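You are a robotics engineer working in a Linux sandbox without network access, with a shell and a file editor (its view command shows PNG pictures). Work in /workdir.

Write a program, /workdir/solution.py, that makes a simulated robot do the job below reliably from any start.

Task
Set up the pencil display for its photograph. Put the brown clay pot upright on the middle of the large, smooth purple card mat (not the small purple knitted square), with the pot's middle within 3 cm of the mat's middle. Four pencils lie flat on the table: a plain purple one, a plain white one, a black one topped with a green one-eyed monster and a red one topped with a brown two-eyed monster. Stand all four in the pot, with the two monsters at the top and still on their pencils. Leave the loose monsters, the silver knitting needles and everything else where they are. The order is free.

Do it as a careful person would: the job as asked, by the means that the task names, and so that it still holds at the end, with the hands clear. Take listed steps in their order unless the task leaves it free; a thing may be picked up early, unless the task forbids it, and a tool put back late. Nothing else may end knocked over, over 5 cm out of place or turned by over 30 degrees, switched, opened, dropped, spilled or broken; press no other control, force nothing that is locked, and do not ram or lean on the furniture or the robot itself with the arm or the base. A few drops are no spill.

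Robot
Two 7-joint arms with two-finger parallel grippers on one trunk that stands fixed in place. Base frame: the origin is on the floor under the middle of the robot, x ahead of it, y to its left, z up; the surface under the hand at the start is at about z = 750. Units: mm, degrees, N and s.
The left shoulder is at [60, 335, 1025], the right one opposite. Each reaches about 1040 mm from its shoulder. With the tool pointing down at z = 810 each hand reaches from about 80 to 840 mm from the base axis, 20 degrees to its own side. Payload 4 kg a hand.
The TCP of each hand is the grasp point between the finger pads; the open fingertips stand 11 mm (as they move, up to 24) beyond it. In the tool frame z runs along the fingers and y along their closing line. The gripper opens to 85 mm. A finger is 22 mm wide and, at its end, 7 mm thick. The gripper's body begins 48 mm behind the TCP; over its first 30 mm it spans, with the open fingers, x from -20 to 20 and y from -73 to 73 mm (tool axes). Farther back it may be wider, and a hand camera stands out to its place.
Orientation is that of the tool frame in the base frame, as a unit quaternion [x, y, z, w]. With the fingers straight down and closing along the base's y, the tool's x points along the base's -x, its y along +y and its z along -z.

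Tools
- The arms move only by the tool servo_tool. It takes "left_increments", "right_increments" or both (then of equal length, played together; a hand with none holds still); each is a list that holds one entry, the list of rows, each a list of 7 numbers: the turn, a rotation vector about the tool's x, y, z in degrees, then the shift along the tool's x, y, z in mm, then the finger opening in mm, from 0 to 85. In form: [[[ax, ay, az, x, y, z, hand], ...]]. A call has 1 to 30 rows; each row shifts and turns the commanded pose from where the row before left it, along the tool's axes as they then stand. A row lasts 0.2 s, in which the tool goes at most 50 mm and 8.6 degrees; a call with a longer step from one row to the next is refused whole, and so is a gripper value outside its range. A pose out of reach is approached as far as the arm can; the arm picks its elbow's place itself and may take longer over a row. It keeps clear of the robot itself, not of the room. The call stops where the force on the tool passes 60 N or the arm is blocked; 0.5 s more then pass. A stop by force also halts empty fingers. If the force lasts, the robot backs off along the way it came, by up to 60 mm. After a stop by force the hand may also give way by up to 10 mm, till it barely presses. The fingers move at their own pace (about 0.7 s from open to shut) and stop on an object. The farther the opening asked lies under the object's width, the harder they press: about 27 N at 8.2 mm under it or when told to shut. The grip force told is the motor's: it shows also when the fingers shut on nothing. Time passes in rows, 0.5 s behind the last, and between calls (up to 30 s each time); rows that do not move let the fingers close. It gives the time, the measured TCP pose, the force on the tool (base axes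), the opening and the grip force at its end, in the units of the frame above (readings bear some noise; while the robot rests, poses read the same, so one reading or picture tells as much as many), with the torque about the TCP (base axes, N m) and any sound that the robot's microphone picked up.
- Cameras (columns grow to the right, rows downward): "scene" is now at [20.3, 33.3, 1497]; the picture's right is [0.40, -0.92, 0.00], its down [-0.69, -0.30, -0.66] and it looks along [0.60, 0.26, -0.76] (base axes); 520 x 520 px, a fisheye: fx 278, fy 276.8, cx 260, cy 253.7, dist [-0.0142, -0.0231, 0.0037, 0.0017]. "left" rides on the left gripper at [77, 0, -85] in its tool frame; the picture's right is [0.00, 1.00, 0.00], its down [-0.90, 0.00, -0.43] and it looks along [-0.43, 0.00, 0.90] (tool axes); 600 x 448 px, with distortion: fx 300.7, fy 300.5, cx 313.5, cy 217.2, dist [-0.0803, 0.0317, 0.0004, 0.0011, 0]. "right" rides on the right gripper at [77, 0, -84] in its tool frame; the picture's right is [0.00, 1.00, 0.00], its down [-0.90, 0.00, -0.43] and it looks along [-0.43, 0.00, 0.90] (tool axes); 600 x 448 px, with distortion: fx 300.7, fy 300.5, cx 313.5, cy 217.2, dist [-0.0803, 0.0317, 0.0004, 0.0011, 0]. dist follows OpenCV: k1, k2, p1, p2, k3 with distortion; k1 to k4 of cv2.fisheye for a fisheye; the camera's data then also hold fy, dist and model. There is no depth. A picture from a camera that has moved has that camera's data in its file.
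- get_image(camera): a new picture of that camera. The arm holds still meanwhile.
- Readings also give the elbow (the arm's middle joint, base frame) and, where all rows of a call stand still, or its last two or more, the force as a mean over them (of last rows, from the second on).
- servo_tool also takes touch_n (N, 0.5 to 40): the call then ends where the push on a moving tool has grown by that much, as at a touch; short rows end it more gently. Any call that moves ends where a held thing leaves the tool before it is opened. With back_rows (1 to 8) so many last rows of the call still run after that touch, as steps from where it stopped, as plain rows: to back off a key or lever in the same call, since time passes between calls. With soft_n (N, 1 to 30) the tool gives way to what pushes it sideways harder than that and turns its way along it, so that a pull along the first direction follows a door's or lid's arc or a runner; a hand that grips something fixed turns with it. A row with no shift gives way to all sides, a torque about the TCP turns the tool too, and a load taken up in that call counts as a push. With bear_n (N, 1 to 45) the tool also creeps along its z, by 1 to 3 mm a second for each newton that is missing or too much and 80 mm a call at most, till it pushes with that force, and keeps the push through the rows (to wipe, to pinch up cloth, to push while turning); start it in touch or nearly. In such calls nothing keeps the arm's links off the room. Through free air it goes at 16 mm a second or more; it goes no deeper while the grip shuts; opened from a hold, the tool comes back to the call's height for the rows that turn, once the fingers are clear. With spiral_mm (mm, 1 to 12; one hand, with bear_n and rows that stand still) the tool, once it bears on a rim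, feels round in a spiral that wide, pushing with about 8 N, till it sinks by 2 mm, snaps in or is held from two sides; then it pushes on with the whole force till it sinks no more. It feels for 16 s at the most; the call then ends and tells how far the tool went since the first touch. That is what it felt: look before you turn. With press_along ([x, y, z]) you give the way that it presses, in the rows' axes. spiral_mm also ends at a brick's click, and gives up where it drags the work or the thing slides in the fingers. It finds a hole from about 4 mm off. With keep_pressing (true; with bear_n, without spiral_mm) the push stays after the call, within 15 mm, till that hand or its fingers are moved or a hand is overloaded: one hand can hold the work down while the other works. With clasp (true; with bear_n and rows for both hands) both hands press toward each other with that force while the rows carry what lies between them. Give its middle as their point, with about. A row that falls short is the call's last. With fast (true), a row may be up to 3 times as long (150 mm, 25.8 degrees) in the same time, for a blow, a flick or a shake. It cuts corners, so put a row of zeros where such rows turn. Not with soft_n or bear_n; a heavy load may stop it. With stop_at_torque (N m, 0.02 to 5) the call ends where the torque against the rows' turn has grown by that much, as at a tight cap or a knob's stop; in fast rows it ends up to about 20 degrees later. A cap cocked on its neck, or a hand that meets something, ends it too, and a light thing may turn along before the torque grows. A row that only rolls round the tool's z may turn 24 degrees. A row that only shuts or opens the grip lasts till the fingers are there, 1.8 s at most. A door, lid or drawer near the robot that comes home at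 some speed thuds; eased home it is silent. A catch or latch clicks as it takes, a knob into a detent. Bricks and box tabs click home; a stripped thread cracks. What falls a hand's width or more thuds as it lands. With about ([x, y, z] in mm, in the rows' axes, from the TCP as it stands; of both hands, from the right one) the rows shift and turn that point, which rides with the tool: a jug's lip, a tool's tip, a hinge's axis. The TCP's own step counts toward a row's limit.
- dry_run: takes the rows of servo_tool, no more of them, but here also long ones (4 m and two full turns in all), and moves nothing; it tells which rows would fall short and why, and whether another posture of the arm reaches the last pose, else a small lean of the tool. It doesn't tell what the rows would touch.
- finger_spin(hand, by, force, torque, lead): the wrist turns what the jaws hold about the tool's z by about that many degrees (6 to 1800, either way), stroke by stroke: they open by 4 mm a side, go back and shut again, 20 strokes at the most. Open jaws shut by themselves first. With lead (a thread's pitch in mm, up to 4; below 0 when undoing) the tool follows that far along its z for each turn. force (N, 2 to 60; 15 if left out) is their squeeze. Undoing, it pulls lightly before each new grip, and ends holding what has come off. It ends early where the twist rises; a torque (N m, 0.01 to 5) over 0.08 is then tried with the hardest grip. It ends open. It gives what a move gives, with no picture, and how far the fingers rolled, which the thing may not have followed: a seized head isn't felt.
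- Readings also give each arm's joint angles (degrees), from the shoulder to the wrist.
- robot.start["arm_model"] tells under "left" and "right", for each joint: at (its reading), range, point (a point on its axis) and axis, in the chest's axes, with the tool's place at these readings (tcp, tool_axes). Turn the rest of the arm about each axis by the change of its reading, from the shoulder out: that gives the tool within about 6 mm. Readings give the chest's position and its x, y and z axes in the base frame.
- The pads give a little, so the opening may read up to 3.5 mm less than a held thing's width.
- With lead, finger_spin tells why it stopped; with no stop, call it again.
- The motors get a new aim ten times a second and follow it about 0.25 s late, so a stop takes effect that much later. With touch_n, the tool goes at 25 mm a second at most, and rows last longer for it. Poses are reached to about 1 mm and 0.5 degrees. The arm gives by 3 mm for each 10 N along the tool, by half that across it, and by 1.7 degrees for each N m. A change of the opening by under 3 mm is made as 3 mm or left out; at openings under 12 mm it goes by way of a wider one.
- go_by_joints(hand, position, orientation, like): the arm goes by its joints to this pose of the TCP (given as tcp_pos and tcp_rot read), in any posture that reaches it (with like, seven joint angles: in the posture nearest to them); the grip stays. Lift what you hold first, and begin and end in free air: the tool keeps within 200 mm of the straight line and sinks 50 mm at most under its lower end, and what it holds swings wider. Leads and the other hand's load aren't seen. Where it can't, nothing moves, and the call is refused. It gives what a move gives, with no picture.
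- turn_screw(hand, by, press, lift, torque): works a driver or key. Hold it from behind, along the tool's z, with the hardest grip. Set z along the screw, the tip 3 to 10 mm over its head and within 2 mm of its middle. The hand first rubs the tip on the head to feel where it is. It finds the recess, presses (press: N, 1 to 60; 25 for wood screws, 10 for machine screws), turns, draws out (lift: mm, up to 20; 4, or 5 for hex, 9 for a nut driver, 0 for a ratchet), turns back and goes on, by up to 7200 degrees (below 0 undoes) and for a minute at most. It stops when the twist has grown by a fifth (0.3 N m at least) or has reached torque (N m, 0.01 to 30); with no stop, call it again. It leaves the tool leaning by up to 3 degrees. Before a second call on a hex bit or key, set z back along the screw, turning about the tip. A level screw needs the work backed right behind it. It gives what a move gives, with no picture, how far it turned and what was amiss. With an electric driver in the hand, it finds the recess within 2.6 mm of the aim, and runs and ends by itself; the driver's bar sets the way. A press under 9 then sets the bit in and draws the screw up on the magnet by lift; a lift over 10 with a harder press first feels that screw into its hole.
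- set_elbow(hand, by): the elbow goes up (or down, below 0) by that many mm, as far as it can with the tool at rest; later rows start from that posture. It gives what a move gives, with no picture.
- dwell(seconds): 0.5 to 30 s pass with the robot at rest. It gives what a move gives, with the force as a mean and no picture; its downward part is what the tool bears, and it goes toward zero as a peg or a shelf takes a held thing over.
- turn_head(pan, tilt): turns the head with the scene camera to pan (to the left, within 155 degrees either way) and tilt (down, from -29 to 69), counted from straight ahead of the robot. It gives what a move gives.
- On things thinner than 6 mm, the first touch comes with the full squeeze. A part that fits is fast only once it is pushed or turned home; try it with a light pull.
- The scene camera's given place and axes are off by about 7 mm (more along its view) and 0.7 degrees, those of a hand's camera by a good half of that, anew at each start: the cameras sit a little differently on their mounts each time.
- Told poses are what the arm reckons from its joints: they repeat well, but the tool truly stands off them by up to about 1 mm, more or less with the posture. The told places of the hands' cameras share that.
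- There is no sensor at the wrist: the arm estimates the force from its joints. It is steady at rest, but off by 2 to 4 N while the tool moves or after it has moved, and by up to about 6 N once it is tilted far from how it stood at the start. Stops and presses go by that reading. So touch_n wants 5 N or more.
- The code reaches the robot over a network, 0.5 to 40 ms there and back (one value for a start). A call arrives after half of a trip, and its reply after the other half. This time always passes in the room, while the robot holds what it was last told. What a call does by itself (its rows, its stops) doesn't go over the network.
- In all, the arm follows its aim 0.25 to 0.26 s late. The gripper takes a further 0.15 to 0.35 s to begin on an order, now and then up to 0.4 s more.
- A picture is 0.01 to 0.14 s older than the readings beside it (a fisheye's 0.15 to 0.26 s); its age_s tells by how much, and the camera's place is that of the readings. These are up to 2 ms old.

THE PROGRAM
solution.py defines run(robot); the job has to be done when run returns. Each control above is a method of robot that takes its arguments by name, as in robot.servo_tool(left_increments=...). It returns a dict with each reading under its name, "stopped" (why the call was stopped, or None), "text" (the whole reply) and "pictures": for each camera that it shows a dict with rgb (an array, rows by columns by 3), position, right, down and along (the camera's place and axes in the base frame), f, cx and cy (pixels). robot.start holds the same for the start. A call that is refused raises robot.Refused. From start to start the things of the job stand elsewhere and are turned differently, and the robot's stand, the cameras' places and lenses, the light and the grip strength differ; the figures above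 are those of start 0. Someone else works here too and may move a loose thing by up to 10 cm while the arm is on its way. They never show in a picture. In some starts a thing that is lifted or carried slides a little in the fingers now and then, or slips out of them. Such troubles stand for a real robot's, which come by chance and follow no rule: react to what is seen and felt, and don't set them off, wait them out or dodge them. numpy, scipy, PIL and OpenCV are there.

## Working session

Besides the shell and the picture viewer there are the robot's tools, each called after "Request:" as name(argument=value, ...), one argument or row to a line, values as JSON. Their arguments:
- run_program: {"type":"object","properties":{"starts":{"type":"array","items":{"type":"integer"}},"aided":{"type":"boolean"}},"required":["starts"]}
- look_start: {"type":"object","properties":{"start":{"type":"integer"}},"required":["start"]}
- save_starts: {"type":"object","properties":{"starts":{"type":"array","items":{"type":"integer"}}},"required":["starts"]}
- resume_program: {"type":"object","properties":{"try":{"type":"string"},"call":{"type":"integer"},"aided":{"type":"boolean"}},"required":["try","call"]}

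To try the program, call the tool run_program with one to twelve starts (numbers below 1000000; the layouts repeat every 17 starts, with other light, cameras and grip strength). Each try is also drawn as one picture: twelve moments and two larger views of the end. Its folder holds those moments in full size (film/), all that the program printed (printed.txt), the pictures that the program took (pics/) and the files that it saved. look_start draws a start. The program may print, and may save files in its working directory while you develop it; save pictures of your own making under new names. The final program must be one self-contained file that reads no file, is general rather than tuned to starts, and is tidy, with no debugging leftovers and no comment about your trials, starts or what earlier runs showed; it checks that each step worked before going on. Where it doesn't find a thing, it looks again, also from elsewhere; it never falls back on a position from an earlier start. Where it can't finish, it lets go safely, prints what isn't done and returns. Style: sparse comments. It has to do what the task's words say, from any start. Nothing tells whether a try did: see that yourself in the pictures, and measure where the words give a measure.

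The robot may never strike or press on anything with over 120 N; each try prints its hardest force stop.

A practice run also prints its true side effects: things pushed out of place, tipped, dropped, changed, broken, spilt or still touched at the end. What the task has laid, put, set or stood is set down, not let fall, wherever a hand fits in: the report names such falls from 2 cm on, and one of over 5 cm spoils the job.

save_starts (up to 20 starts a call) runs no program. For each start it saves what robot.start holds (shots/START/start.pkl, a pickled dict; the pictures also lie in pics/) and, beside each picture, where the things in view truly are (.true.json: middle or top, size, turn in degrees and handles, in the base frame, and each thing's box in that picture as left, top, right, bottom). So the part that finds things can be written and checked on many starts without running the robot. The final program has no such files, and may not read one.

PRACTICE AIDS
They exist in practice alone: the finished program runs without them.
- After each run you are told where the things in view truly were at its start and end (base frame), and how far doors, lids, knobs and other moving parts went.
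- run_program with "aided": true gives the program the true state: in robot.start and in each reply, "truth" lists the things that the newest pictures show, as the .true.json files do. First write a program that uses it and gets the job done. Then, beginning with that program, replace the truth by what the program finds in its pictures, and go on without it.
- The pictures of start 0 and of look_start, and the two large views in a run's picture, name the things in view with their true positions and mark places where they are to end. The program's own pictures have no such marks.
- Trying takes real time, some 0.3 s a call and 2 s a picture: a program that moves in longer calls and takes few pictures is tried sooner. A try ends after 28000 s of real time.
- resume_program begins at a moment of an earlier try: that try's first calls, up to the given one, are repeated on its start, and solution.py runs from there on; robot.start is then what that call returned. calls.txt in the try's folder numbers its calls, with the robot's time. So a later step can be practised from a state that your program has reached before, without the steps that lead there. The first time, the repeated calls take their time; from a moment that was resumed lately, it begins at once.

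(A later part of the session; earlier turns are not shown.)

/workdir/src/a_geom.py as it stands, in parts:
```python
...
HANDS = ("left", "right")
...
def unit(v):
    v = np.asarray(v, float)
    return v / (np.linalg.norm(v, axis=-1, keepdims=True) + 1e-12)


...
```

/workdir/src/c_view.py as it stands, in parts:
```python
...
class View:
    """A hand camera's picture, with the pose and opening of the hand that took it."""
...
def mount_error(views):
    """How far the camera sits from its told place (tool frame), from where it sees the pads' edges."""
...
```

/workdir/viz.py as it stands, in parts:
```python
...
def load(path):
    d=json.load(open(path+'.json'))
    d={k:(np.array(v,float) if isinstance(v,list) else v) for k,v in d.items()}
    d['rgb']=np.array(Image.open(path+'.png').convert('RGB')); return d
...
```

```bash
cd /workdir && cat src/x_aided.py && cat t_cal.py mont.py viz.py
```

```text
import pickle
np.set_printoptions(precision=1,suppress=True,linewidth=200)
N=[0]
def log(*a):
    with open('log.txt','a') as f: print(*a,file=f)
print_=print
def shot(rig,c,tag):
    r=rig.robot.get_image(camera=c); N[0]+=1
    pickle.dump((r['pictures'][c],{k:v for k,v in rig.state.items() if k not in('pictures','text','truth')},r.get('truth')),open(f'{N[0]:02d}_{tag}_{c}.pkl','wb'))
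    return r.get('truth',[])
def find(tr,name,L=None):
    for t in tr:
        if t['name']==name and 'centre' in t and (L is None or t['size'][2]==L): return t
SPEC={'white':('blunt pencil',160,None),'purple':('blunt pencil',150,None),'black':('pencil',135,'one-eyed monster topper'),'red':('pencil',157,'two-eyed monster topper')}
def watch(hand,pot):
    R=tool_frame(-SIDE[hand]*42,58,False)
    cam=at_height(pot,910)-360*bearing(-SIDE[hand]*42)
    return cam-R@[77,0,-85],R
def report(tr,pot):
    s=''
    p=find(tr,'clay pot')
    if p: s+=f"pot {p['centre']} tilt {p['tilt']}; "; pot=p['centre']
    for k,(n,L,m) in SPEC.items():
        t=find(tr,n,L)
        if t and t['centre'][2]>775:
            d=np.array(t['centre'])-at_height(pot,755); s+=f"{k} az {azimuth(d):.0f} r {np.hypot(*d[:2]):.0f} h {d[2]:.0f} tilt {t['tilt']}; "
    log('   STATE',s)
HELD={}
LAST={}
class Rig2(Rig):
    def call(s,control,**a):
        r=Rig.call(s,control,**a); tr=r.get('truth',[])
        if HELD:
            t=find(tr,*HELD['k']); p,R=s.pose(HELD['h'])
            if t:
                l=(np.array(t['centre'])-p)@R
                if 'l' not in HELD: HELD['l']=l
                if np.linalg.norm(l-HELD['l'])>2.5: log('   SLIDE t%.1f'%s.state['time'],control,HELD['k'],l-HELD['l'],'tilt',t['tilt'],'at',t['centre'],'w',s.width(HELD['h'])); HELD['l']=l
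        for t in tr:
            if 'size' in t and 'centre' in t:
                k=(t['name'],tuple(t['size']))
                if k in LAST and np.linalg.norm(np.array(t['centre'])-LAST[k])>15 and not HELD and ('pencil' in k[0] or 'pot' in k[0] or 'mat' in k[0]): log('   JUMP t%.1f'%s.state['time'],k,LAST[k],t['centre'],t['yaw'],t['tilt'])
                LAST[k]=np.array(t['centre'])
        return r
def run(robot):
    rig=Rig2(robot)
    rig.call('turn_head',pan=0,tilt=55)
    for h in HANDS: rig.travel(h,(np.array([430,SIDE[h]*300,1080.]),tool_frame(0,0,False)))
    tr=shot(rig,'scene','s')
    mat=np.array(find(tr,'display mat')['centre']); pot=np.array(find(tr,'clay pot')['centre']); rig.wall=mat[0]+95
    h='right' if pot[1]+mat[1]<0 else 'left'
    R=tool_frame(-SIDE[h]*20,40)
    g=at_height(pot,TABLE+33)-R[:,2]*4; e=at_height(mat,TABLE+34)-R[:,2]*4
    rig.travel(h,(g+120*UP,R),(g,R),(e,R))
    tr=shot(rig,h,'potpre'); pot=np.array(find(tr,'clay pot')['centre']); g=at_height(pot,TABLE+33)-R[:,2]*4
    while True:
        ok=True
        for w in (g+60*UP-30*R[:,2],g+30*UP-15*R[:,2],g):
            rig.glide(h,w,pace=15); p2=np.array(find(shot(rig,h,'potapp'),'clay pot')['centre'])
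            if np.linalg.norm(p2-pot)>3: ok=False; break
        if ok: break
        rig.glide(h,g+120*UP); pot=np.array(find(shot(rig,h,'potpre'),'clay pot')['centre']); g=at_height(pot,TABLE+33)-R[:,2]*4; rig.travel(h,(g+120*UP,R),(g,R),(e,R))
    log('pot width',rig.grip(h,0),rig.state[h+'_grip_force'])
    HELD.update(k=('clay pot',),h=h)
    rig.glide(h,g+18*UP,pace=8); report(shot(rig,h,'potup'),pot)
    rig.glide(h,e+18*UP,pace=20); report(shot(rig,h,'potover'),pot); log(rig.joints(h),rig.width(h))
    rig.glide(h,e-4*UP,pace=3,touch_n=5); log('down',rig.pose(h)[0]-e,rig.state[h+'_force'])
    HELD.clear(); rig.grip(h,85); rig.glide(h,e+50*UP-40*R[:,2],pace=12); rig.glide(h,e+130*UP-100*R[:,2])
    report(shot(rig,h,'potdone'),pot)
    rig.tall=mat[:2]
    for hh in (h,OTHER[h]): rig.travel(hh,watch(hh,mat))
    for name,h,az in [('white','right',25),('purple','left',-25),('red','right',80),('black','left',-80)]:
        n,L,m=SPEC[name]
        for attempt in range(3):
            tr=shot(rig,'scene','s'); t=find(tr,n,L); c=np.array(t['centre'])
            u=np.array([0,1.,0])
            if m:
                d={'black':[-10,-62,9],'red':[-79,-1,8]}[name]; u=unit(d)
            s=(L-50 if not m else {'black':86,'red':108}[name])
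            gp=c+u*(s-L/2); R=tool_frame(azimuth(u),0)
            rig.grip(h,30)
            rig.travel(h,(at_height(gp,900),R),(at_height(gp,775),R))
            tr=shot(rig,h,name+'pre'); c2=np.array(find(tr,n,L)['centre'])
            if np.linalg.norm(c2-c)>2: log('MOVED',name,c,c2,find(tr,n,L)); c=c2; gp=c+u*(s-L/2)
            ok=True
            for zz in (830,790):
                rig.glide(h,at_height(gp,zz)); c2=np.array(find(shot(rig,h,name+'app'),n,L)['centre'])
                if np.linalg.norm(c2-c)>2: ok=False; break
            if not ok: rig.glide(h,at_height(gp,900)); log('moved, skip',name); shot(rig,h,name+'moved'); rig.grip(h,85); rig.travel(h,watch(h,mat)); break
            rig.glide(h,at_height(gp,780)); rig.glide(h,at_height(gp,768),pace=3,touch_n=5); z=rig.pose(h)[0][2]
            rig.glide(h,at_height(gp,z+0.7))
            w=rig.grip(h,0); p,R=rig.pose(h)
            tip=(c-u*L/2-p)@R; d=u@R; tip[1]=0
            shot(rig,h,name+'held')
            HELD.clear(); HELD.update(k=(n,L),h=h)
            rig.glide(h,at_height(gp,900),pace=15); log(name,'touch',z,'w',w,rig.width(h),'tip',tip)
            if rig.width(h)<3: HELD.clear(); rig.grip(h,85); rig.travel(h,watch(h,mat)); break
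            rig.load[h]=np.array([tip,tip+d*(L+25)])
            lean=24; U=np.cos(np.radians(lean))*UP+np.sin(np.radians(lean))*bearing(az)
            hd=bearing(-SIDE[h]*(20 if not m else 30)); e3=unit(hd-U*(hd@U)); E=np.c_[U,np.cross(e3,U),e3]
            R=E@turn('y',np.degrees(np.arctan2(-d[2],d[0]))).T
            off=bearing(az+90)*(5 if True else 0)*(1)
            T=at_height(mat,758)-12*bearing(az)+off
            end=T-R@tip; pre=at_height(mat,835)+8*bearing(az)+off-R@tip; mid=T+U*52-R@tip
            try: rig.travel(h,(pre-110*hd+25*UP,R),(pre,R),(end,R))
            except Trouble as ex:
                log(ex)
                if rig.width(h)<3: rig.load[h]=np.zeros((0,3)); shot(rig,'scene','lost'); HELD.clear(); rig.grip(h,85); rig.travel(h,watch(h,mat)); break
                return
            rig.glide(h,pre+20*UP); rig.glide(h,pre)
            if rig.width(h)<3: HELD.clear(); rig.load[h]=np.zeros((0,3)); rig.glide(h,pre-110*hd+25*UP); rig.grip(h,85); rig.travel(h,watch(h,mat)); shot(rig,h,'lost'); break
            tr=shot(rig,OTHER[h],name+'over'); shot(rig,h,name+'overown')
            t=find(tr,n,L); p,R1=rig.pose(h)
            if t: log('  in hand dev',(np.array(t['centre'])-p)@R1-(tip+d*L/2),'w',rig.width(h))
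            rig.glide(h,mid,pace=8); rig.glide(h,end,pace=5,touch_n=6); log('  F',rig.state[h+'_force'],rig.pose(h)[0]-end)
            report(shot(rig,OTHER[h],name+'in'),mat)
            HELD.clear(); rig.grip(h,22); rig.load[h]=np.zeros((0,3))
            pass
            rig.glide(h,end-R[:,2]*40,pace=10); rig.glide(h,end-R[:,2]*130+20*UP); rig.grip(h,85)
            rig.travel(h,watch(h,mat))
            report(shot(rig,OTHER[h],name+'after'),mat); shot(rig,h,name+'after')
            break
import pickle,glob,sys,numpy as np,cv2
from PIL import Image
exec(open('src/a_geom.py').read()+open('src/c_view.py').read())
np.set_printoptions(precision=1,suppress=True,linewidth=200)
tiles=[];O=[]
for s in range(17):
    st=pickle.load(open(f'shots/{s}/start.pkl','rb'))
    for h in HANDS:
        v=View(st['pictures'][h],np.array(st[h+'_tcp_pos']),Rotation.from_quat(st[h+'_tcp_rot']).as_matrix(),st[h+'_grip_width'])
        o=mount_error([v]); O.append(o)
        if s in(1,2,4):
            v.eye+=v.frame@o
            im=cv2.resize(v.picture['rgb'][250:420,110:520],None,fx=2.2,fy=2.2,interpolation=cv2.INTER_CUBIC); w=v.opening/2; t=finger_reach(v.opening)
            for sg in(1,-1):
                P=np.array([[11,w,t-37.5],[11,w,t],[-11,w,t],[-11,w,t-37.5],[11,w,t-37.5],[11,w+6.5,t-37.5],[11,w+6.5,t],[11,w,t]])*[1,sg,1]
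                cv2.polylines(im,[np.round(((v.project(v.tcp+P@v.frame.T)-[110,250]+.5)*2.2-.5)*16).astype(np.int32)],False,(255,0,0),1,cv2.LINE_AA,4)
            tiles.append(im)
O=np.array(O); print(O.T,O.mean(0),O.std(0))
Image.fromarray(np.vstack([np.hstack(tiles[i:i+2]) for i in range(0,6,2)])).save('/tmp/a.png')
import sys,pickle,glob,numpy as np,cv2
from PIL import Image
fs=[f for a in sys.argv[2:] for f in sorted(glob.glob(a))]
cols=int(sys.argv[1]); t=[]
for f in fs:
    im=pickle.load(open(f,'rb'))[0]['rgb'] if f.endswith('pkl') else np.array(Image.open(f).convert('RGB'))
    im=cv2.resize(im,(450,336),interpolation=cv2.INTER_AREA); cv2.putText(im,f.split('/')[-1][:-4],(3,14),0,.5,(255,0,0),1); t.append(im)
while len(t)%cols: t.append(t[0]*0)
Image.fromarray(np.vstack([np.hstack(t[i:i+cols]) for i in range(0,len(t),cols)])).save('/tmp/a.png')
import numpy as np, cv2, pickle, json
from PIL import Image
def load(path):
    d=json.load(open(path+'.json'))
    d={k:(np.array(v,float) if isinstance(v,list) else v) for k,v in d.items()}
    d['rgb']=np.array(Image.open(path+'.png').convert('RGB')); return d
def proj(pic,P):
    P=np.asarray(P,float); d=P-pic['position']
    x,y,z=d@pic['right'],d@pic['down'],d@pic['along']; k=pic['dist']
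    if pic['model']=='fisheye':
        r=np.hypot(x,y)+1e-9; t=np.arctan2(r,z); t2=t*t
        s=t*(1+t2*(k[0]+t2*(k[1]+t2*(k[2]+t2*k[3]))))/r; a,b=x*s,y*s
    else:
        x,y=x/z,y/z; r2=x*x+y*y; s=1+r2*(k[0]+r2*(k[1]+r2*k[4]))
        a=x*s+2*k[2]*x*y+k[3]*(r2+2*x*x); b=y*s+k[2]*(r2+2*y*y)+2*k[3]*x*y
    return np.stack([pic['f']*a+pic['cx'],pic['fy']*b+pic['cy']],-1)
def crop(pic,c,w,S,gamma=1):
    x0,y0=int(c[0]-w),int(c[1]-w)
    im=np.array(Image.fromarray(pic['rgb']).crop((x0,y0,x0+2*w,y0+2*w)).resize((2*w*S,2*w*S),Image.BICUBIC))
    im=(255*(im/255.)**gamma).astype(np.uint8)
    return im,lambda uv:((uv-[x0,y0]+.5)*S-.5)
```

```bash
cd /workdir && ls runs runs/007_start3 && cat shots/0/pics/*scene.true.json | head -c 5000; ls shots/0 shots/0/pics
```

```text
runs:
002_start3
003_start0
004_start0
005_start0
006_start0
006_start1
006_start2
006_start3
006_start4
006_start5
007_start10
007_start11
007_start12
007_start13
007_start3
007_start5
007_start6
007_start7
007_start8
007_start9

runs/007_start3:
01_s_scene.pkl
02_potpre_right.pkl
03_potapp_right.pkl
04_potapp_right.pkl
05_potpre_right.pkl
06_potapp_right.pkl
07_potapp_right.pkl
08_potapp_right.pkl
09_potup_right.pkl
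10_potover_right.pkl
11_potdone_right.pkl
12_s_scene.pkl
13_whitepre_right.pkl
14_whiteapp_right.pkl
15_whiteapp_right.pkl
16_whiteheld_right.pkl
17_whiteover_left.pkl
18_whiteoverown_right.pkl
19_whitein_left.pkl
20_whiteafter_left.pkl
21_whiteafter_right.pkl
22_s_scene.pkl
23_purplepre_left.pkl
24_purpleapp_left.pkl
25_purpleapp_left.pkl
26_purpleheld_left.pkl
27_purpleover_right.pkl
28_purpleoverown_left.pkl
29_purplein_right.pkl
30_purpleafter_right.pkl
31_purpleafter_left.pkl
32_s_scene.pkl
33_redpre_right.pkl
34_redapp_right.pkl
35_redapp_right.pkl
36_redheld_right.pkl
37_redover_left.pkl
38_redoverown_right.pkl
39_redin_left.pkl
40_redafter_left.pkl
41_redafter_right.pkl
42_s_scene.pkl
43_blackpre_left.pkl
44_blackapp_left.pkl
45_blackapp_left.pkl
46_blackheld_left.pkl
47_blackover_right.pkl
48_blackoverown_left.pkl
49_blackin_right.pkl
50_blackafter_right.pkl
51_blackafter_left.pkl
calls.txt
film
film.png
log.txt
pics
printed.txt
solution.py
{"time_s": 0.0, "things": [{"name": "clay pot", "centre": [573.0, -104.0, 783.0], "size": [66.0, 66.0, 66.0], "yaw": -60.0, "tilt": 0, "foot_top_z": [750.0, 816.0], "box": [361, 281, 384, 309]}, {"name": "display mat", "centre": [836.0, 0.0, 751.0], "size": [290.0, 160.0, 1.0], "yaw": -90.0, "tilt": 0, "foot_top_z": [750.0, 751.0], "box": [315, 222, 391, 266]}, {"name": "blunt pencil", "centre": [520.0, 115.0, 754.0], "size": [7.0, 8.0, 150.0], "yaw": -90.0, "tilt": 90, "foot_top_z": [750.0, 757.0], "box": [281, 282, 324, 300]}, {"name": "clay pot", "top": [573.0, -104.0, 755.0], "size": [34.0, 34.0], "yaw": -60.0}, {"name": "blunt pencil", "centre": [440.0, -140.0, 754.0], "size": [7.0, 8.0, 160.0], "yaw": -90.0, "tilt": 90, "foot_top_z": [750.0, 757.0], "box": [346, 325, 396, 350]}, {"name": "pencil", "centre": [413.0, 36.0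, 761.0], "size": [7.0, 8.0, 135.0], "yaw": -14.0, "tilt": 82, "foot_top_z": [746.0, 776.0], "box": [298, 318, 328, 332]}, {"name": "pencil", "centre": [309.0, -25.0, 759.0], "size": [8.0, 7.0, 157.0], "yaw": -92.0, "tilt": 84, "foot_top_z": [748.0, 771.0], "box": [319, 342, 333, 376]}, {"name": "three-eyed monster topper", "centre": [538.0, -211.0, 771.0], "size": [45.0, 42.0, 48.0], "yaw": -76.0, "tilt": 89, "foot_top_z": [748.0, 794.0], "box": [390, 307, 405, 324]}, {"name": "eyeless monster topper", "centre": [535.0, -309.0, 766.0], "size": [45.0, 32.0, 48.0], "yaw": -98.0, "tilt": 93, "foot_top_z": [748.0, 783.0], "box": [415, 317, 431, 336]}, {"name": "shaggy monster topper", "centre": [638.0, -235.0, 773.0], "size": [45.0, 46.0, 48.0], "yaw": -110.0, "tilt": 92, "foot_top_z": [748.0, 798.0], "box": [398, 284, 416, 304]}, {"name": "one-eyed monster topper", "centre": [403.0, -26.0, 765.0], "size": [43.0, 49.0, 51.0], "yaw": -14.0, "tilt": 82, "foot_top_z": [729.0, 801.0], "box": [324, 322, 344, 346]}, {"name": "row counter button", "centre": [560.0, 235.0, 774.0], "handles": [[560.0, 235.0, 778.0]], "moves": "slides", "axis": [0.0, 0.0, -1.0], "now": -0.0, "shut_open": [0.0, 4.0]}, {"name": "eyeless monster topper", "centre": [629.0, -305.0, 766.0], "size": [46.0, 32.0, 48.0], "yaw": -80.0, "tilt": 92, "foot_top_z": [749.0, 782.0], "box": [416, 295, 432, 311]}, {"name": "row counter", "centre": [570.0, 235.0, 761.0], "size": [36.0, 52.0, 22.0], "yaw": -90.0, "tilt": 0, "foot_top_z": [750.0, 772.0], "box": [268, 260, 283, 276]}, {"name": "yarn oddment", "centre": [520.0, 300.0, 766.0], "size": [33.0, 31.0, 31.0], "yaw": -90.0, "tilt": 0, "foot_top_z": [750.0, 781.0], "box": [247, 267, 256, 276]}, {"name": "yarn strand", "centre": [634.0, 145.0, 751.0], "corners": [[684.0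, 143.0, 751.0], [583.0, 179.0, 751.0], [548.0, 164.0, 751.0], [665.0, 101.0, 751.0]], "top_z": 751.0}]}shots/0:
pics
start.pkl

shots/0/pics:
000_left.json
000_left.png
000_left.true.json
000_right.json
000_right.png
000_right.true.json
000_scene.json
000_scene.png
000_scene.true.json
```

View /workdir/start0/pics/000_scene.png

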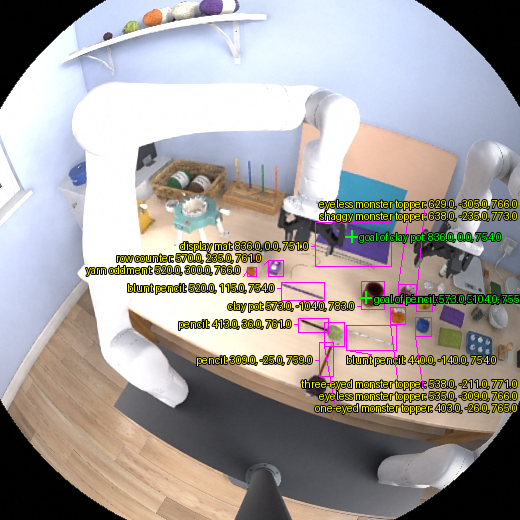

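```bash
cd /workdir && python mont.py 4 'runs/007_start3/0[2789]*pkl' 'runs/007_start3/1[0134]*pkl' 'runs/007_start3/3[3-9]*pkl' 'runs/007_start3/4[0346789]*pkl' 'runs/007_start3/50*pkl'
```

```text
(no output)
```

View /tmp/a.png

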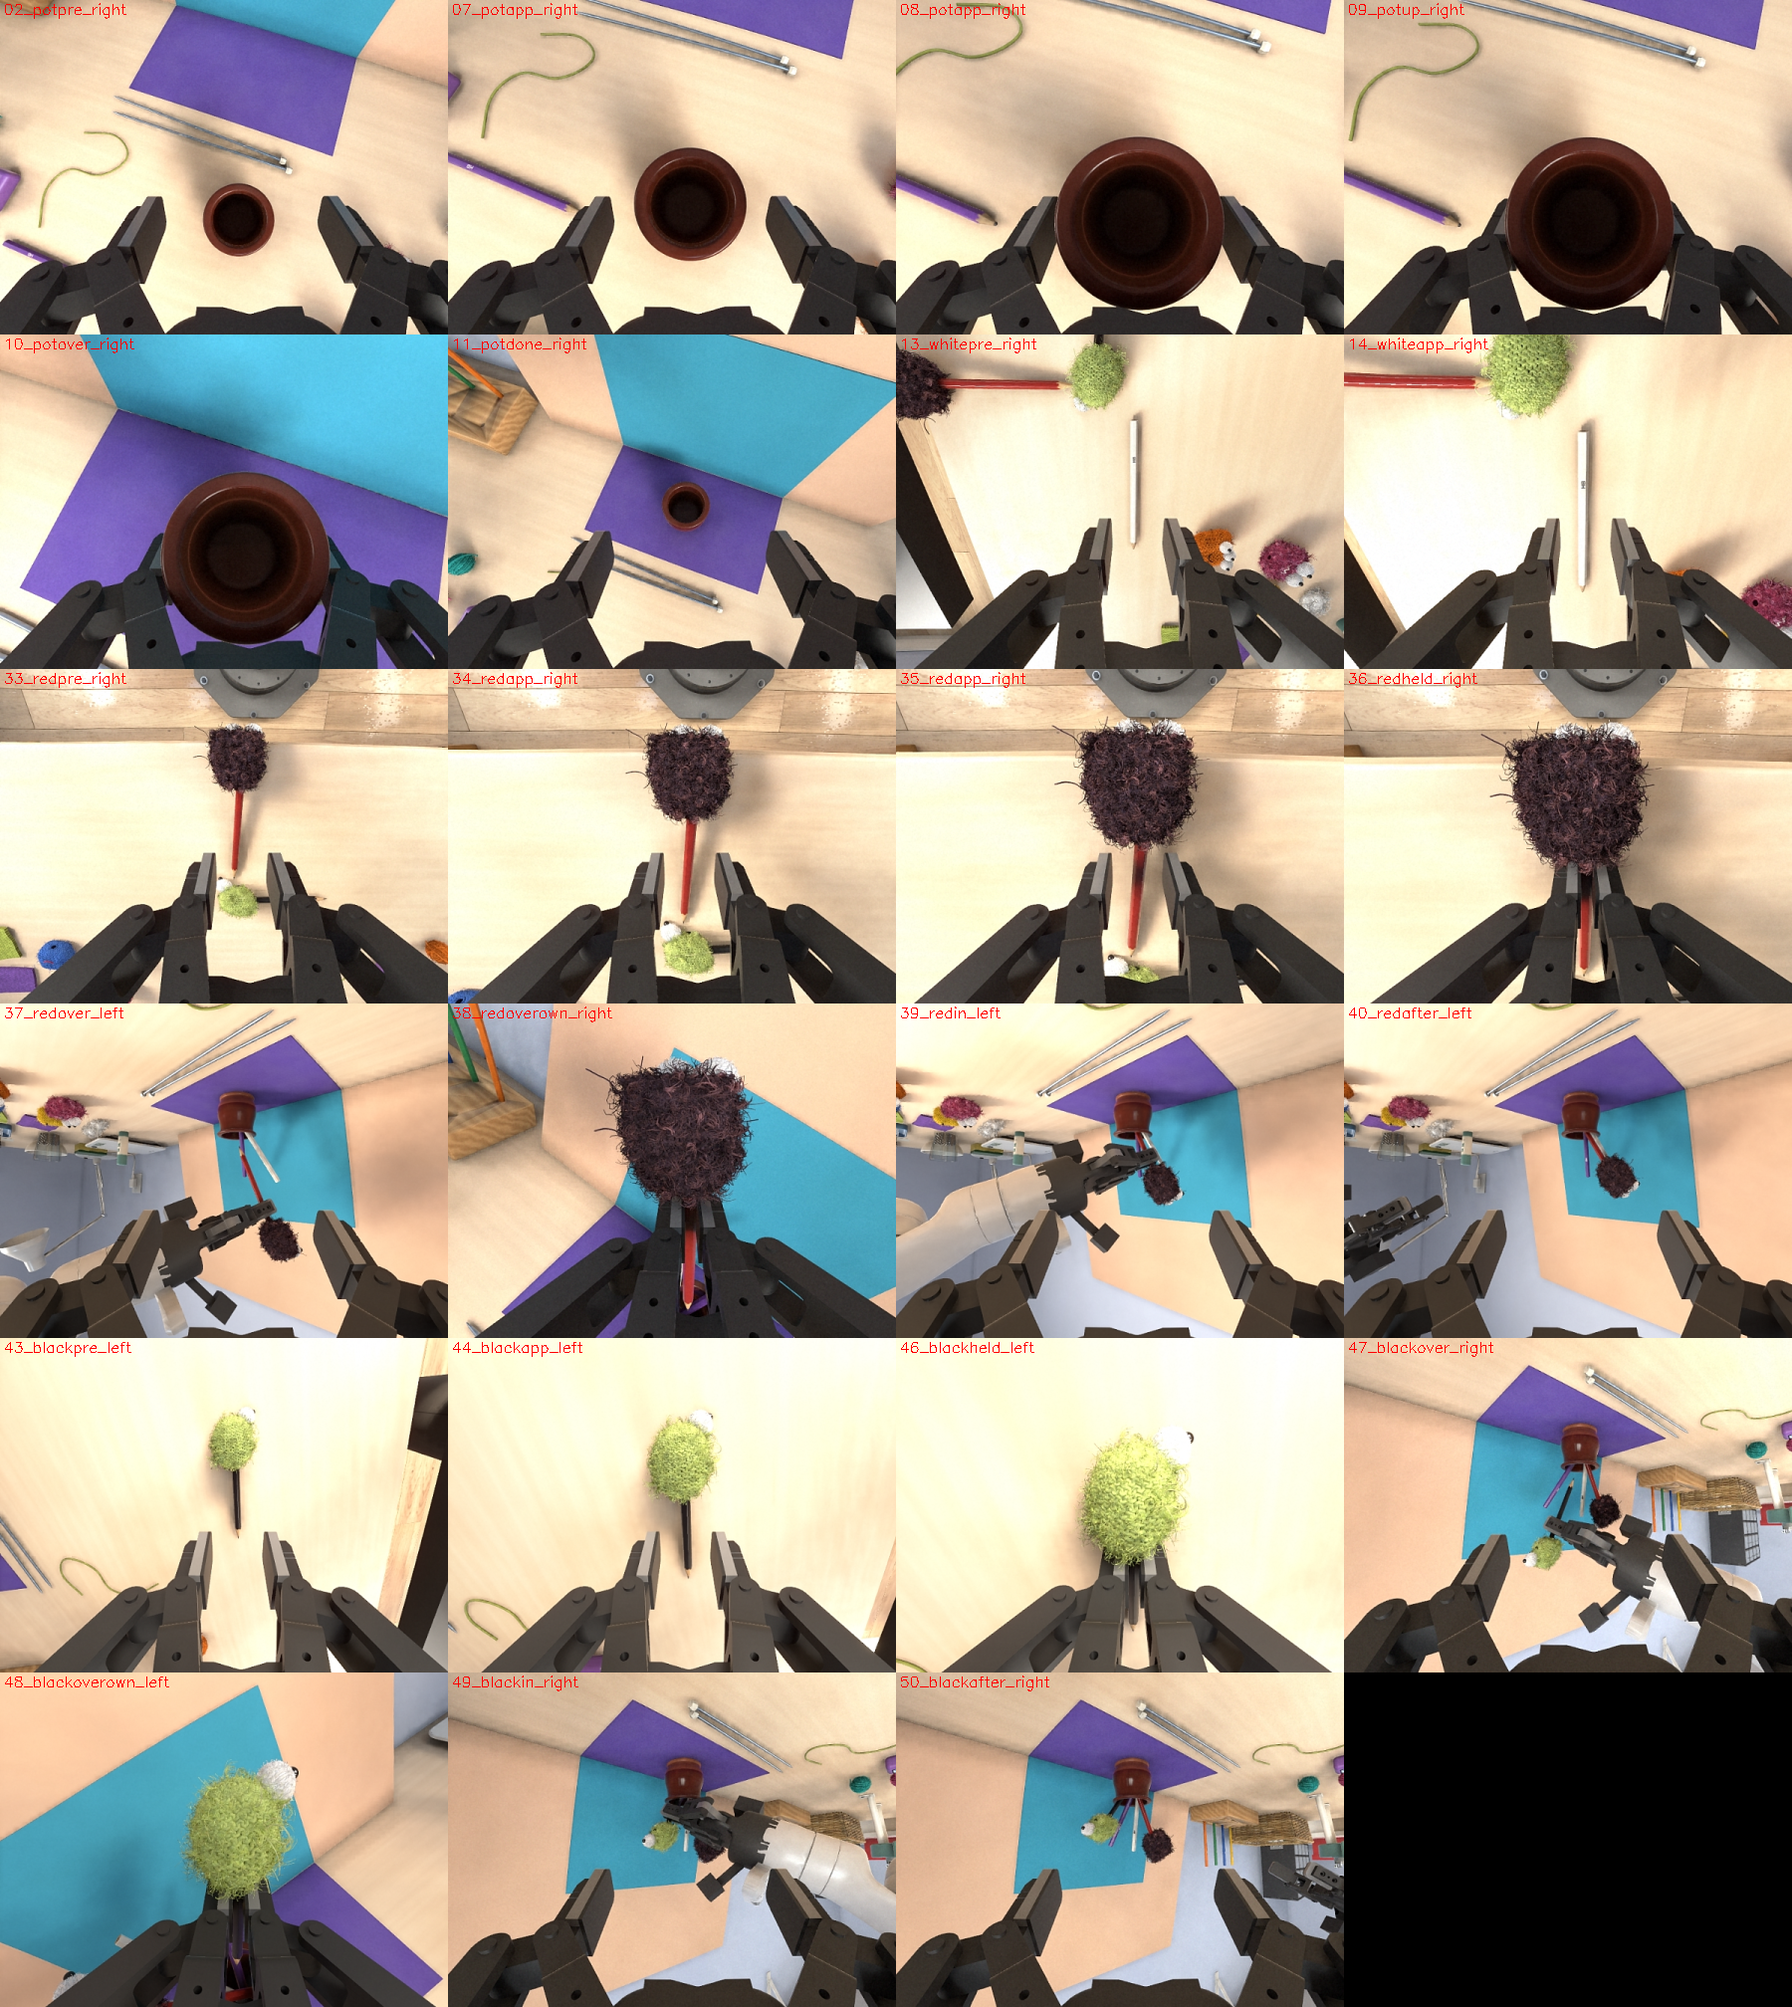

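```bash
cd /workdir && cat > t1.py <<'E'
import pickle,glob,sys,numpy as np,cv2
from PIL import Image
exec(open('src/a_geom.py').read()+open('src/c_view.py').read())
def V(f):
    p,st,tr=pickle.load(open(f,'rb')); h=f[:-4].split('_')[-1]
    return View(p,np.array(st[h+'_tcp_pos']),Rotation.from_quat(st[h+'_tcp_rot']).as_matrix(),st[h+'_grip_width'])
tiles=[]
for f in ['runs/007_start3/02_potpre_right.pkl','runs/007_start3/43_blackpre_left.pkl']:
    v=V(f); print(v.opening,mount_error([v]))
    im=(255*(v.picture['rgb'][235:448,100:530]/255.)**.55).astype(np.uint8)
    tiles.append(cv2.resize(im,None,fx=4,fy=4,interpolation=cv2.INTER_CUBIC))
Image.fromarray(np.vstack(tiles)).save('/tmp/a.png')
E
python t1.py
```

```text
85.1 [-1.75 -4.25 -3.5 ]
30.3 [-1.25 -1.25 10.  ]
```

View /tmp/a.png

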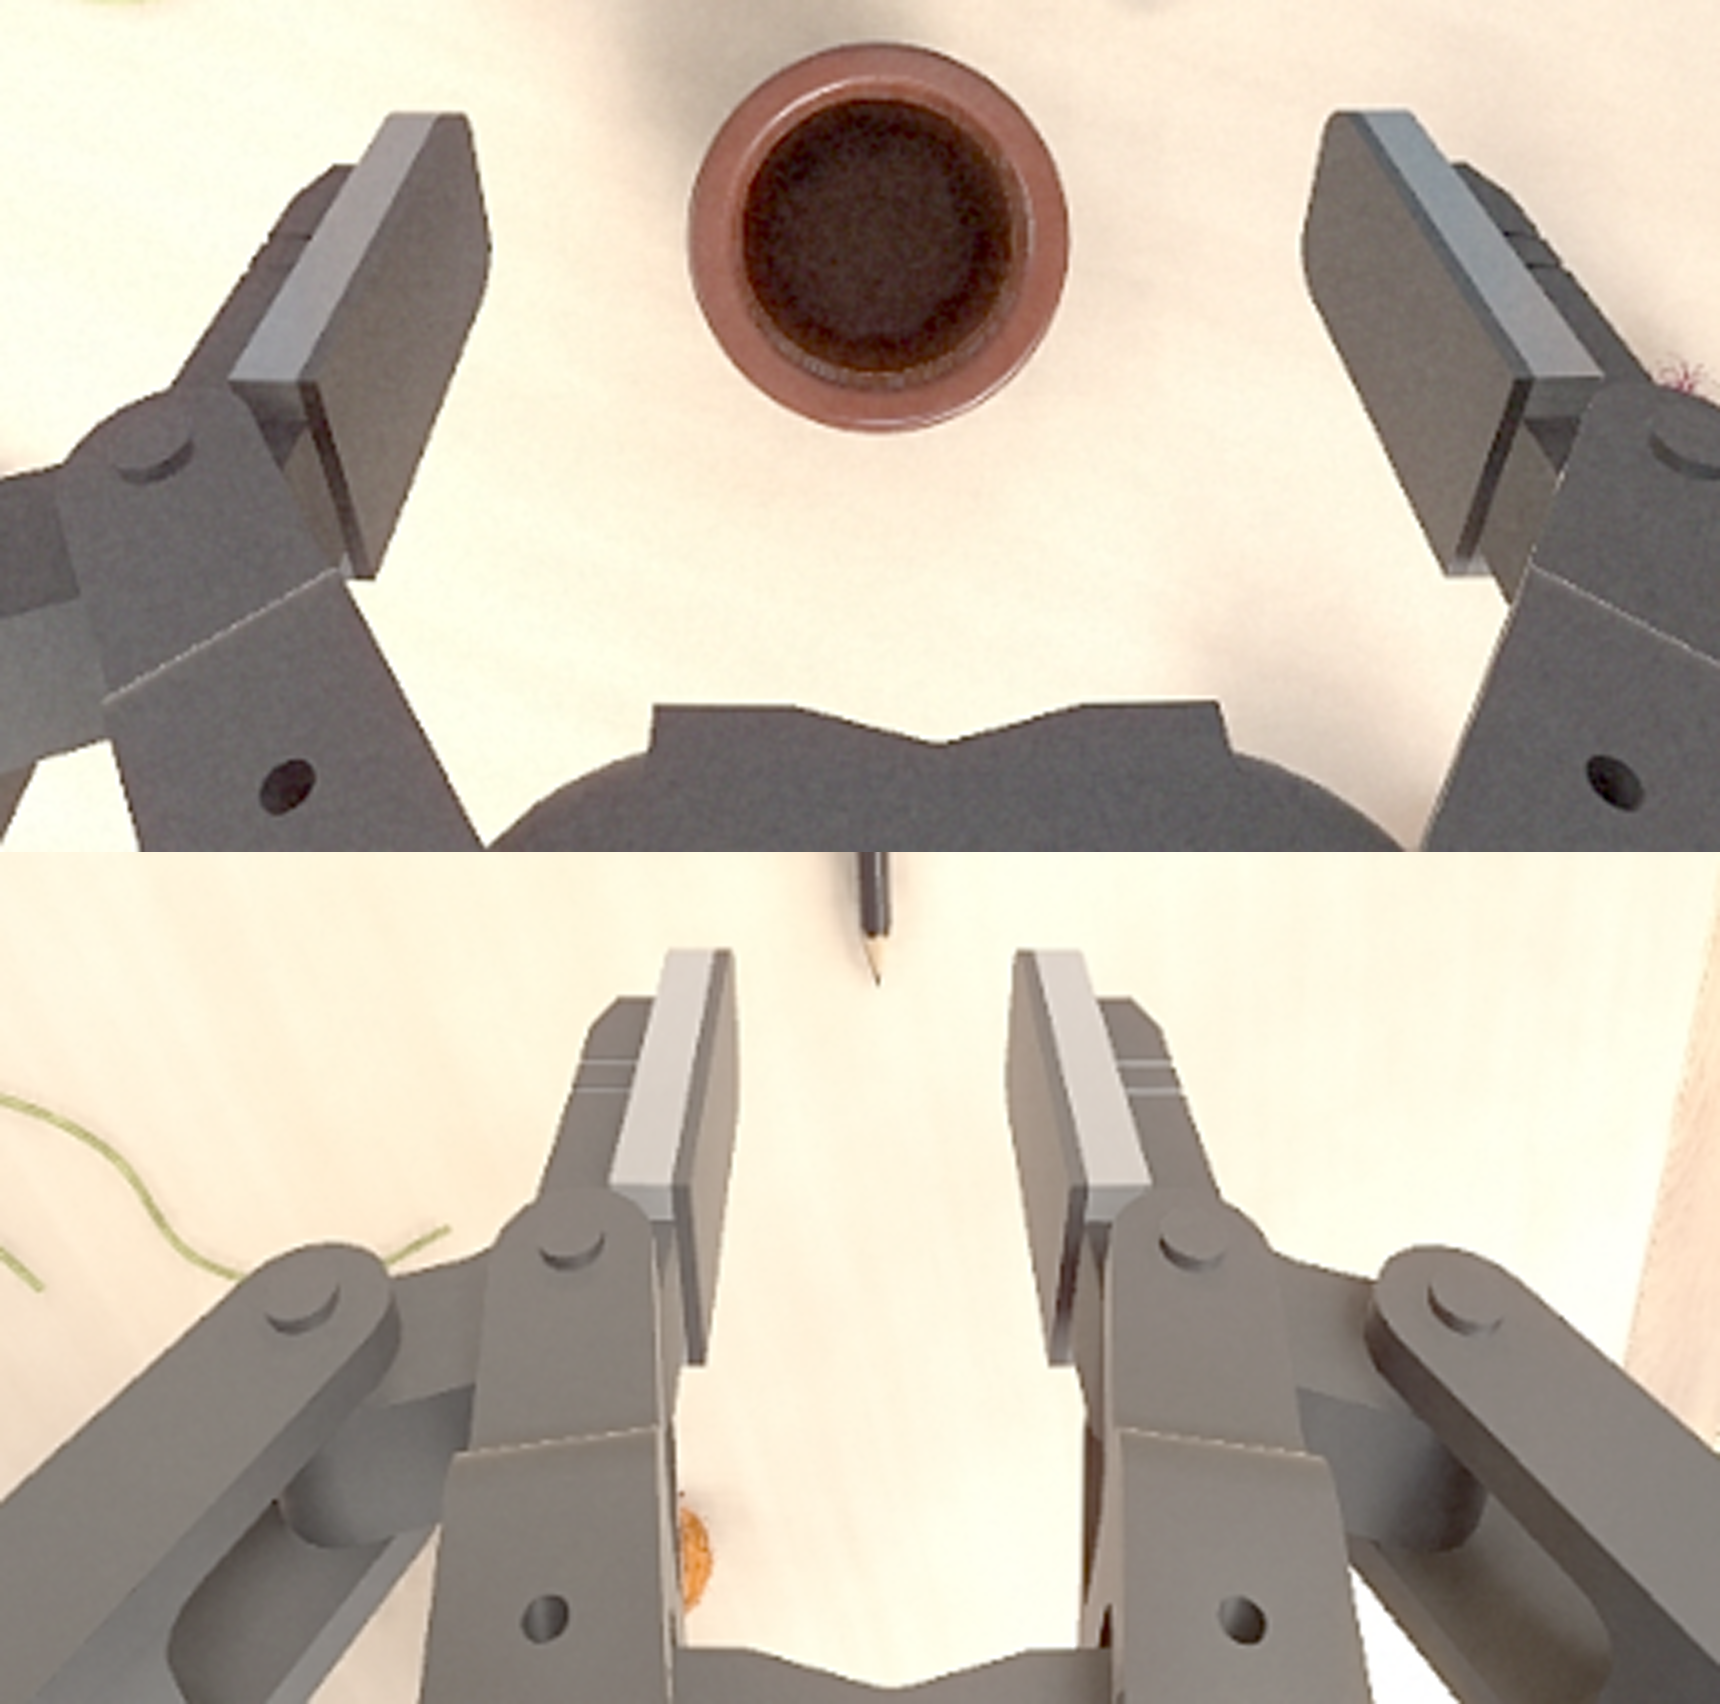

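```bash
cd /workdir && cat > tl.py <<'E'
import pickle,glob,sys,time,json,numpy as np,cv2
from PIL import Image
np.set_printoptions(precision=1,suppress=True,linewidth=200)
def log(*a): print(*a)
exec(''.join(open(f).read() for f in sorted(glob.glob('/workdir/src/[a-w]_*.py'))))
def V(f):
    p,st,tr=pickle.load(open(f,'rb')); h=f[:-4].split('_')[-1]
    v=View(p,np.array(st[h+'_tcp_pos']),Rotation.from_quat(st[h+'_tcp_rot']).as_matrix(),st[h+'_grip_width']); v.truth=tr; v.hand=h; v.file=f; v.st=st
    return v
def find(tr,name,L=None):
    for t in tr:
        if t['name']==name and 'centre' in t and (L is None or t['size'][2]==L): return t
def show(tiles,cols,path='/tmp/a.png'):
    t=list(tiles)
    while len(t)%cols: t.append(t[0]*0)
    Image.fromarray(np.vstack([np.hstack(t[i:i+cols]) for i in range(0,len(t),cols)]).astype(np.uint8)).save(path)
E
cat > t_he.py <<'E'
from tl import *
def rays(v,px):
    p=v.picture; K=np.array([[p['f'],0,p['cx']],[0,p['fy'],p['cy']],[0,0,1]])
    xy=cv2.undistortPointsIter(px[:,None].astype(np.float64),K,np.array(p['dist'],float),None,None,(3,30,1e-6))[:,0]
    return unit(np.c_[xy,np.ones(len(xy))]@v.axes)
out={}
for run in sorted(glob.glob('runs/00[67]_start*')):
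    fs=[f for f in sorted(glob.glob(run+'/*.pkl')) if 'scene' not in f and not any(t in f for t in('held','own','potup','potover','in_','over_'))]
    vs=[V(f) for f in fs]; sift=cv2.SIFT_create(1200,contrastThreshold=0.025,enable_precise_upscale=True); F=[]
    for v in vs:
        g=cv2.cvtColor(v.picture['rgb'],cv2.COLOR_RGB2GRAY); k,d=sift.detectAndCompute(g,None); F.append((rays(v,np.array([x.pt for x in k])),d,np.array([x.pt for x in k])))
    M=[]; bf=cv2.BFMatcher()
    for i,j in itertools.combinations(range(len(vs)),2):
        b=vs[j].eye-vs[i].eye
        if np.linalg.norm(b)<30: continue
        m=np.array([(a.queryIdx,a.trainIdx) for a,c in bf.knnMatch(F[i][1],F[j][1],k=2) if a.distance<.75*c.distance]).reshape(-1,2)
        if not len(m): continue
        r1,r2=F[i][0][m[:,0]],F[j][0][m[:,1]]; n=np.cross(r1,r2); s=np.linalg.norm(n,axis=1)
        t1=(np.cross(b,r2)*n).sum(1)/s**2; t2=(np.cross(b,r1)*n).sum(1)/s**2; gap=(n@b)/s; z=(vs[i].eye+t1[:,None]*r1)[:,2]
        ok=(t1>60)&(t2>60)&(abs(gap)<20)&(z>725)&(z<1000)&(s>.05)&(t1<900)&(t2<900)&(np.linalg.norm(F[i][2][m[:,0]]-F[j][2][m[:,1]],axis=1)>3)
        idx=np.where(ok)[0][:40]
        for q in idx: M.append((i,j,*r1[q],*r2[q],t1[q],t2[q]))
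    M=np.array(M); I,J=M[:,0].astype(int),M[:,1].astype(int)
    H=np.array([v.hand=='right' for v in vs]).astype(int); Fr=np.array([v.frame for v in vs]); E=np.array([v.eye for v in vs])
    def res(x):
        x=x.reshape(2,6); e=E+np.einsum('nij,nj->ni',Fr,x[H,:3]); R=Fr@Rotation.from_rotvec(x[H,3:],degrees=True).as_matrix()@Fr.transpose(0,2,1)
        r1=np.einsum('nij,nj->ni',R[I],M[:,2:5]); r2=np.einsum('nij,nj->ni',R[J],M[:,5:8]); n=unit(np.cross(r1,r2))
        return np.r_[((e[J]-e[I])*n).sum(1)/np.hypot(M[:,8],M[:,9])*300,(x/[4,4,4,.4,.4,.4]).ravel()*.5]
    x=np.zeros(12)
    for sc in(3,1,.5): x=optimize.least_squares(res,x,loss='cauchy',f_scale=sc).x
    r=res(x); x=x.reshape(2,6); out[run]=x
    me=[mount_error([v for v in vs if v.hand==h and v.opening>80][:4]) for h in HANDS]
    eq=[x[k,:3]+np.cross(np.radians(x[k,3:]),[-77,0,85]) for k in(0,1)]
    print(run[5:],len(M),'med %.2f'%np.median(abs(r)),x[0],x[1],'|',eq[0],me[0],eq[1],me[1])
pickle.dump(out,open('he.pkl','wb'))
E
time python t_he.py
```

```text
006_start0 240 med 1.73 [-10.   -8.7  -4.1  -0.8   1.1  -0.4] [ -0.3   0.7 -11.2  -0.2   0.1   0.4] | [-8.3 -6.8 -2.6] [-5.2  0.2 -1.2] [ -0.1   0.5 -11.1] [ 1.5 -1.  -0.8]
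006_start1 298 med 1.43 [ 2.6 -0.   3.8 -0.1  0.1 -0.3] [ 3.2 -0.   4.1 -0.9 -0.4  0. ] | [2.6 0.6 3.9] [2.2 3.2 7.8] [2.6 1.3 3.5] [-0.2  7.5  4.2]
006_start2 188 med 1.97 [ 1.5 -4.2  5.9 -0.3 -0.7  0.3] [ 9.  -3.8 -1.2  0.2 -1.  -0.8] | [ 0.4 -4.2  4.9] [-2.8 -2.2  2.5] [ 7.6 -2.9 -2.6] [ 0.  -3.  -2.8]
006_start3 169 med 2.95 [ 7.  -3.8 -1.5 -0.4 -0.9  0.7] [ 4.  -1.4 -2.6  0.2 -0.5 -0.1] | [ 5.7 -4.1 -2.7] [ 2.2 -2.  -1.8] [ 3.3 -1.6 -3.2] [-2.5 -4.   2. ]
006_start4 202 med 1.41 [12.8  0.5  6.3 -0.2 -2.   0. ] [-4.6 -1.5 -2.9  0.   1.  -0.6] | [9.8 0.8 3.6] [-0.5  0.2  4.5] [-3.1 -0.8 -1.5] [-2.5  1.   6.2]
006_start5 58 med 0.50 [-0.1 -3.8 -0.4 -0.4 -1.1  0.1] [ 4.2 -0.9 -1.3  0.2 -0.3  0.2] | [-1.7 -3.2 -1.9] [-3.8 -2.2 -3.8] [ 3.7 -1.5 -1.7] [1.2 0.2 3.2]
007_start10 909 med 2.17 [-0.6 -0.3 -4.2 -0.  -0.7  0.5] [ 0.2 -1.4 -0.4  0.  -0.2  0.4] | [-1.6 -0.9 -5.2] [-4.5  1.8 -4.2] [-0.1 -2.  -0.6] [-1.8 -0.8  7. ]
007_start11 945 med 1.19 [-4.6 -3.1 -7.1 -0.2 -0.1 -0.3] [ -0.6   2.6 -12.7  -0.1   0.   -0.3] | [-4.9 -2.4 -7.3] [-6. -1. -4.] [ -0.5   3.2 -12.7] [ 4.   1.8 -0.8]
007_start12 818 med 1.40 [ 2.4  1.6 -2.9  0.4 -0.3 -0. ] [-0.5 -2.5 -1.  -0.  -0.2  0. ] | [ 2.1  1.1 -3.3] [1.5 2.2 3.2] [-0.8 -2.5 -1.3] [-1.8 -2.   0.2]
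007_start13 854 med 1.35 [ 1.3  0.3  2.1 -0.  -0.  -0.1] [-0.4  1.  -2.8  0.  -0.2 -0.8] | [1.2 0.4 2.1] [-1.2  0.5 -1. ] [-0.8  2.  -3.1] [-1.8  2.2 -1.8]
007_start3 1107 med 2.13 [ 5.1 -4.6 -0.7  0.1 -0.4 -0.5] [-2.1 -5.8 -7.2 -0.3  0.2 -0.1] | [ 4.5 -4.  -1.3] [ 2.2 -2.2 -1.8] [-1.8 -5.2 -7. ] [-2.5 -3.8  2.2]
007_start5 653 med 1.22 [-2.9 -3.4 -4.6 -0.4 -0.   0.5] [ 2.7  0.5 -3.2  0.3 -0.1  0.5] | [-3.  -3.5 -4.6] [-4.  -2.2 -4.5] [ 2.5 -0.6 -3.3] [ 2.2  0.  -2. ]
007_start6 749 med 2.21 [-1.5 -2.9  3.2  0.   0.3 -0.4] [ 0.5  0.5 -9.4 -0.7  0.1  0.3] | [-1.  -2.3  3.7] [-1.8  2.2  7. ] [ 0.7  1.1 -9.2] [1.  1.8 3.8]
007_start7 739 med 1.39 [-0.3 -5.7  4.7 -0.1  0.2  0.1] [-2.4 -4.5 -0.7 -0.5 -0.2  0.1] | [ 0.  -5.7  5. ] [ 0.  -3.8  5. ] [-2.6 -3.9 -0.9] [-3.8 -3.5  5. ]
007_start8 791 med 1.23 [ 5.7 -4.5 -1.5 -0.3 -0.5 -0.1] [-6.2 -3.   2.6  0.4 -0.4  0.3] | [ 5.1 -3.8 -2.2] [ 1.8 -5.  -4.8] [-6.8 -4.   2.1] [-9.5 -4.   5.2]
007_start9 934 med 1.41 [ 1.5 -2.8 -0.3 -0.1 -0.1 -0.1] [ 3.  -2.2 -3.8 -0.2  0.3  0.1] | [ 1.4 -2.5 -0.3] [ 0.5 -0.8 -1.5] [ 3.4 -1.9 -3.4] [ 3.5 -2.5  2.5]
real	0m26.541s
user	0m36.206s
sys	0m1.658s
```

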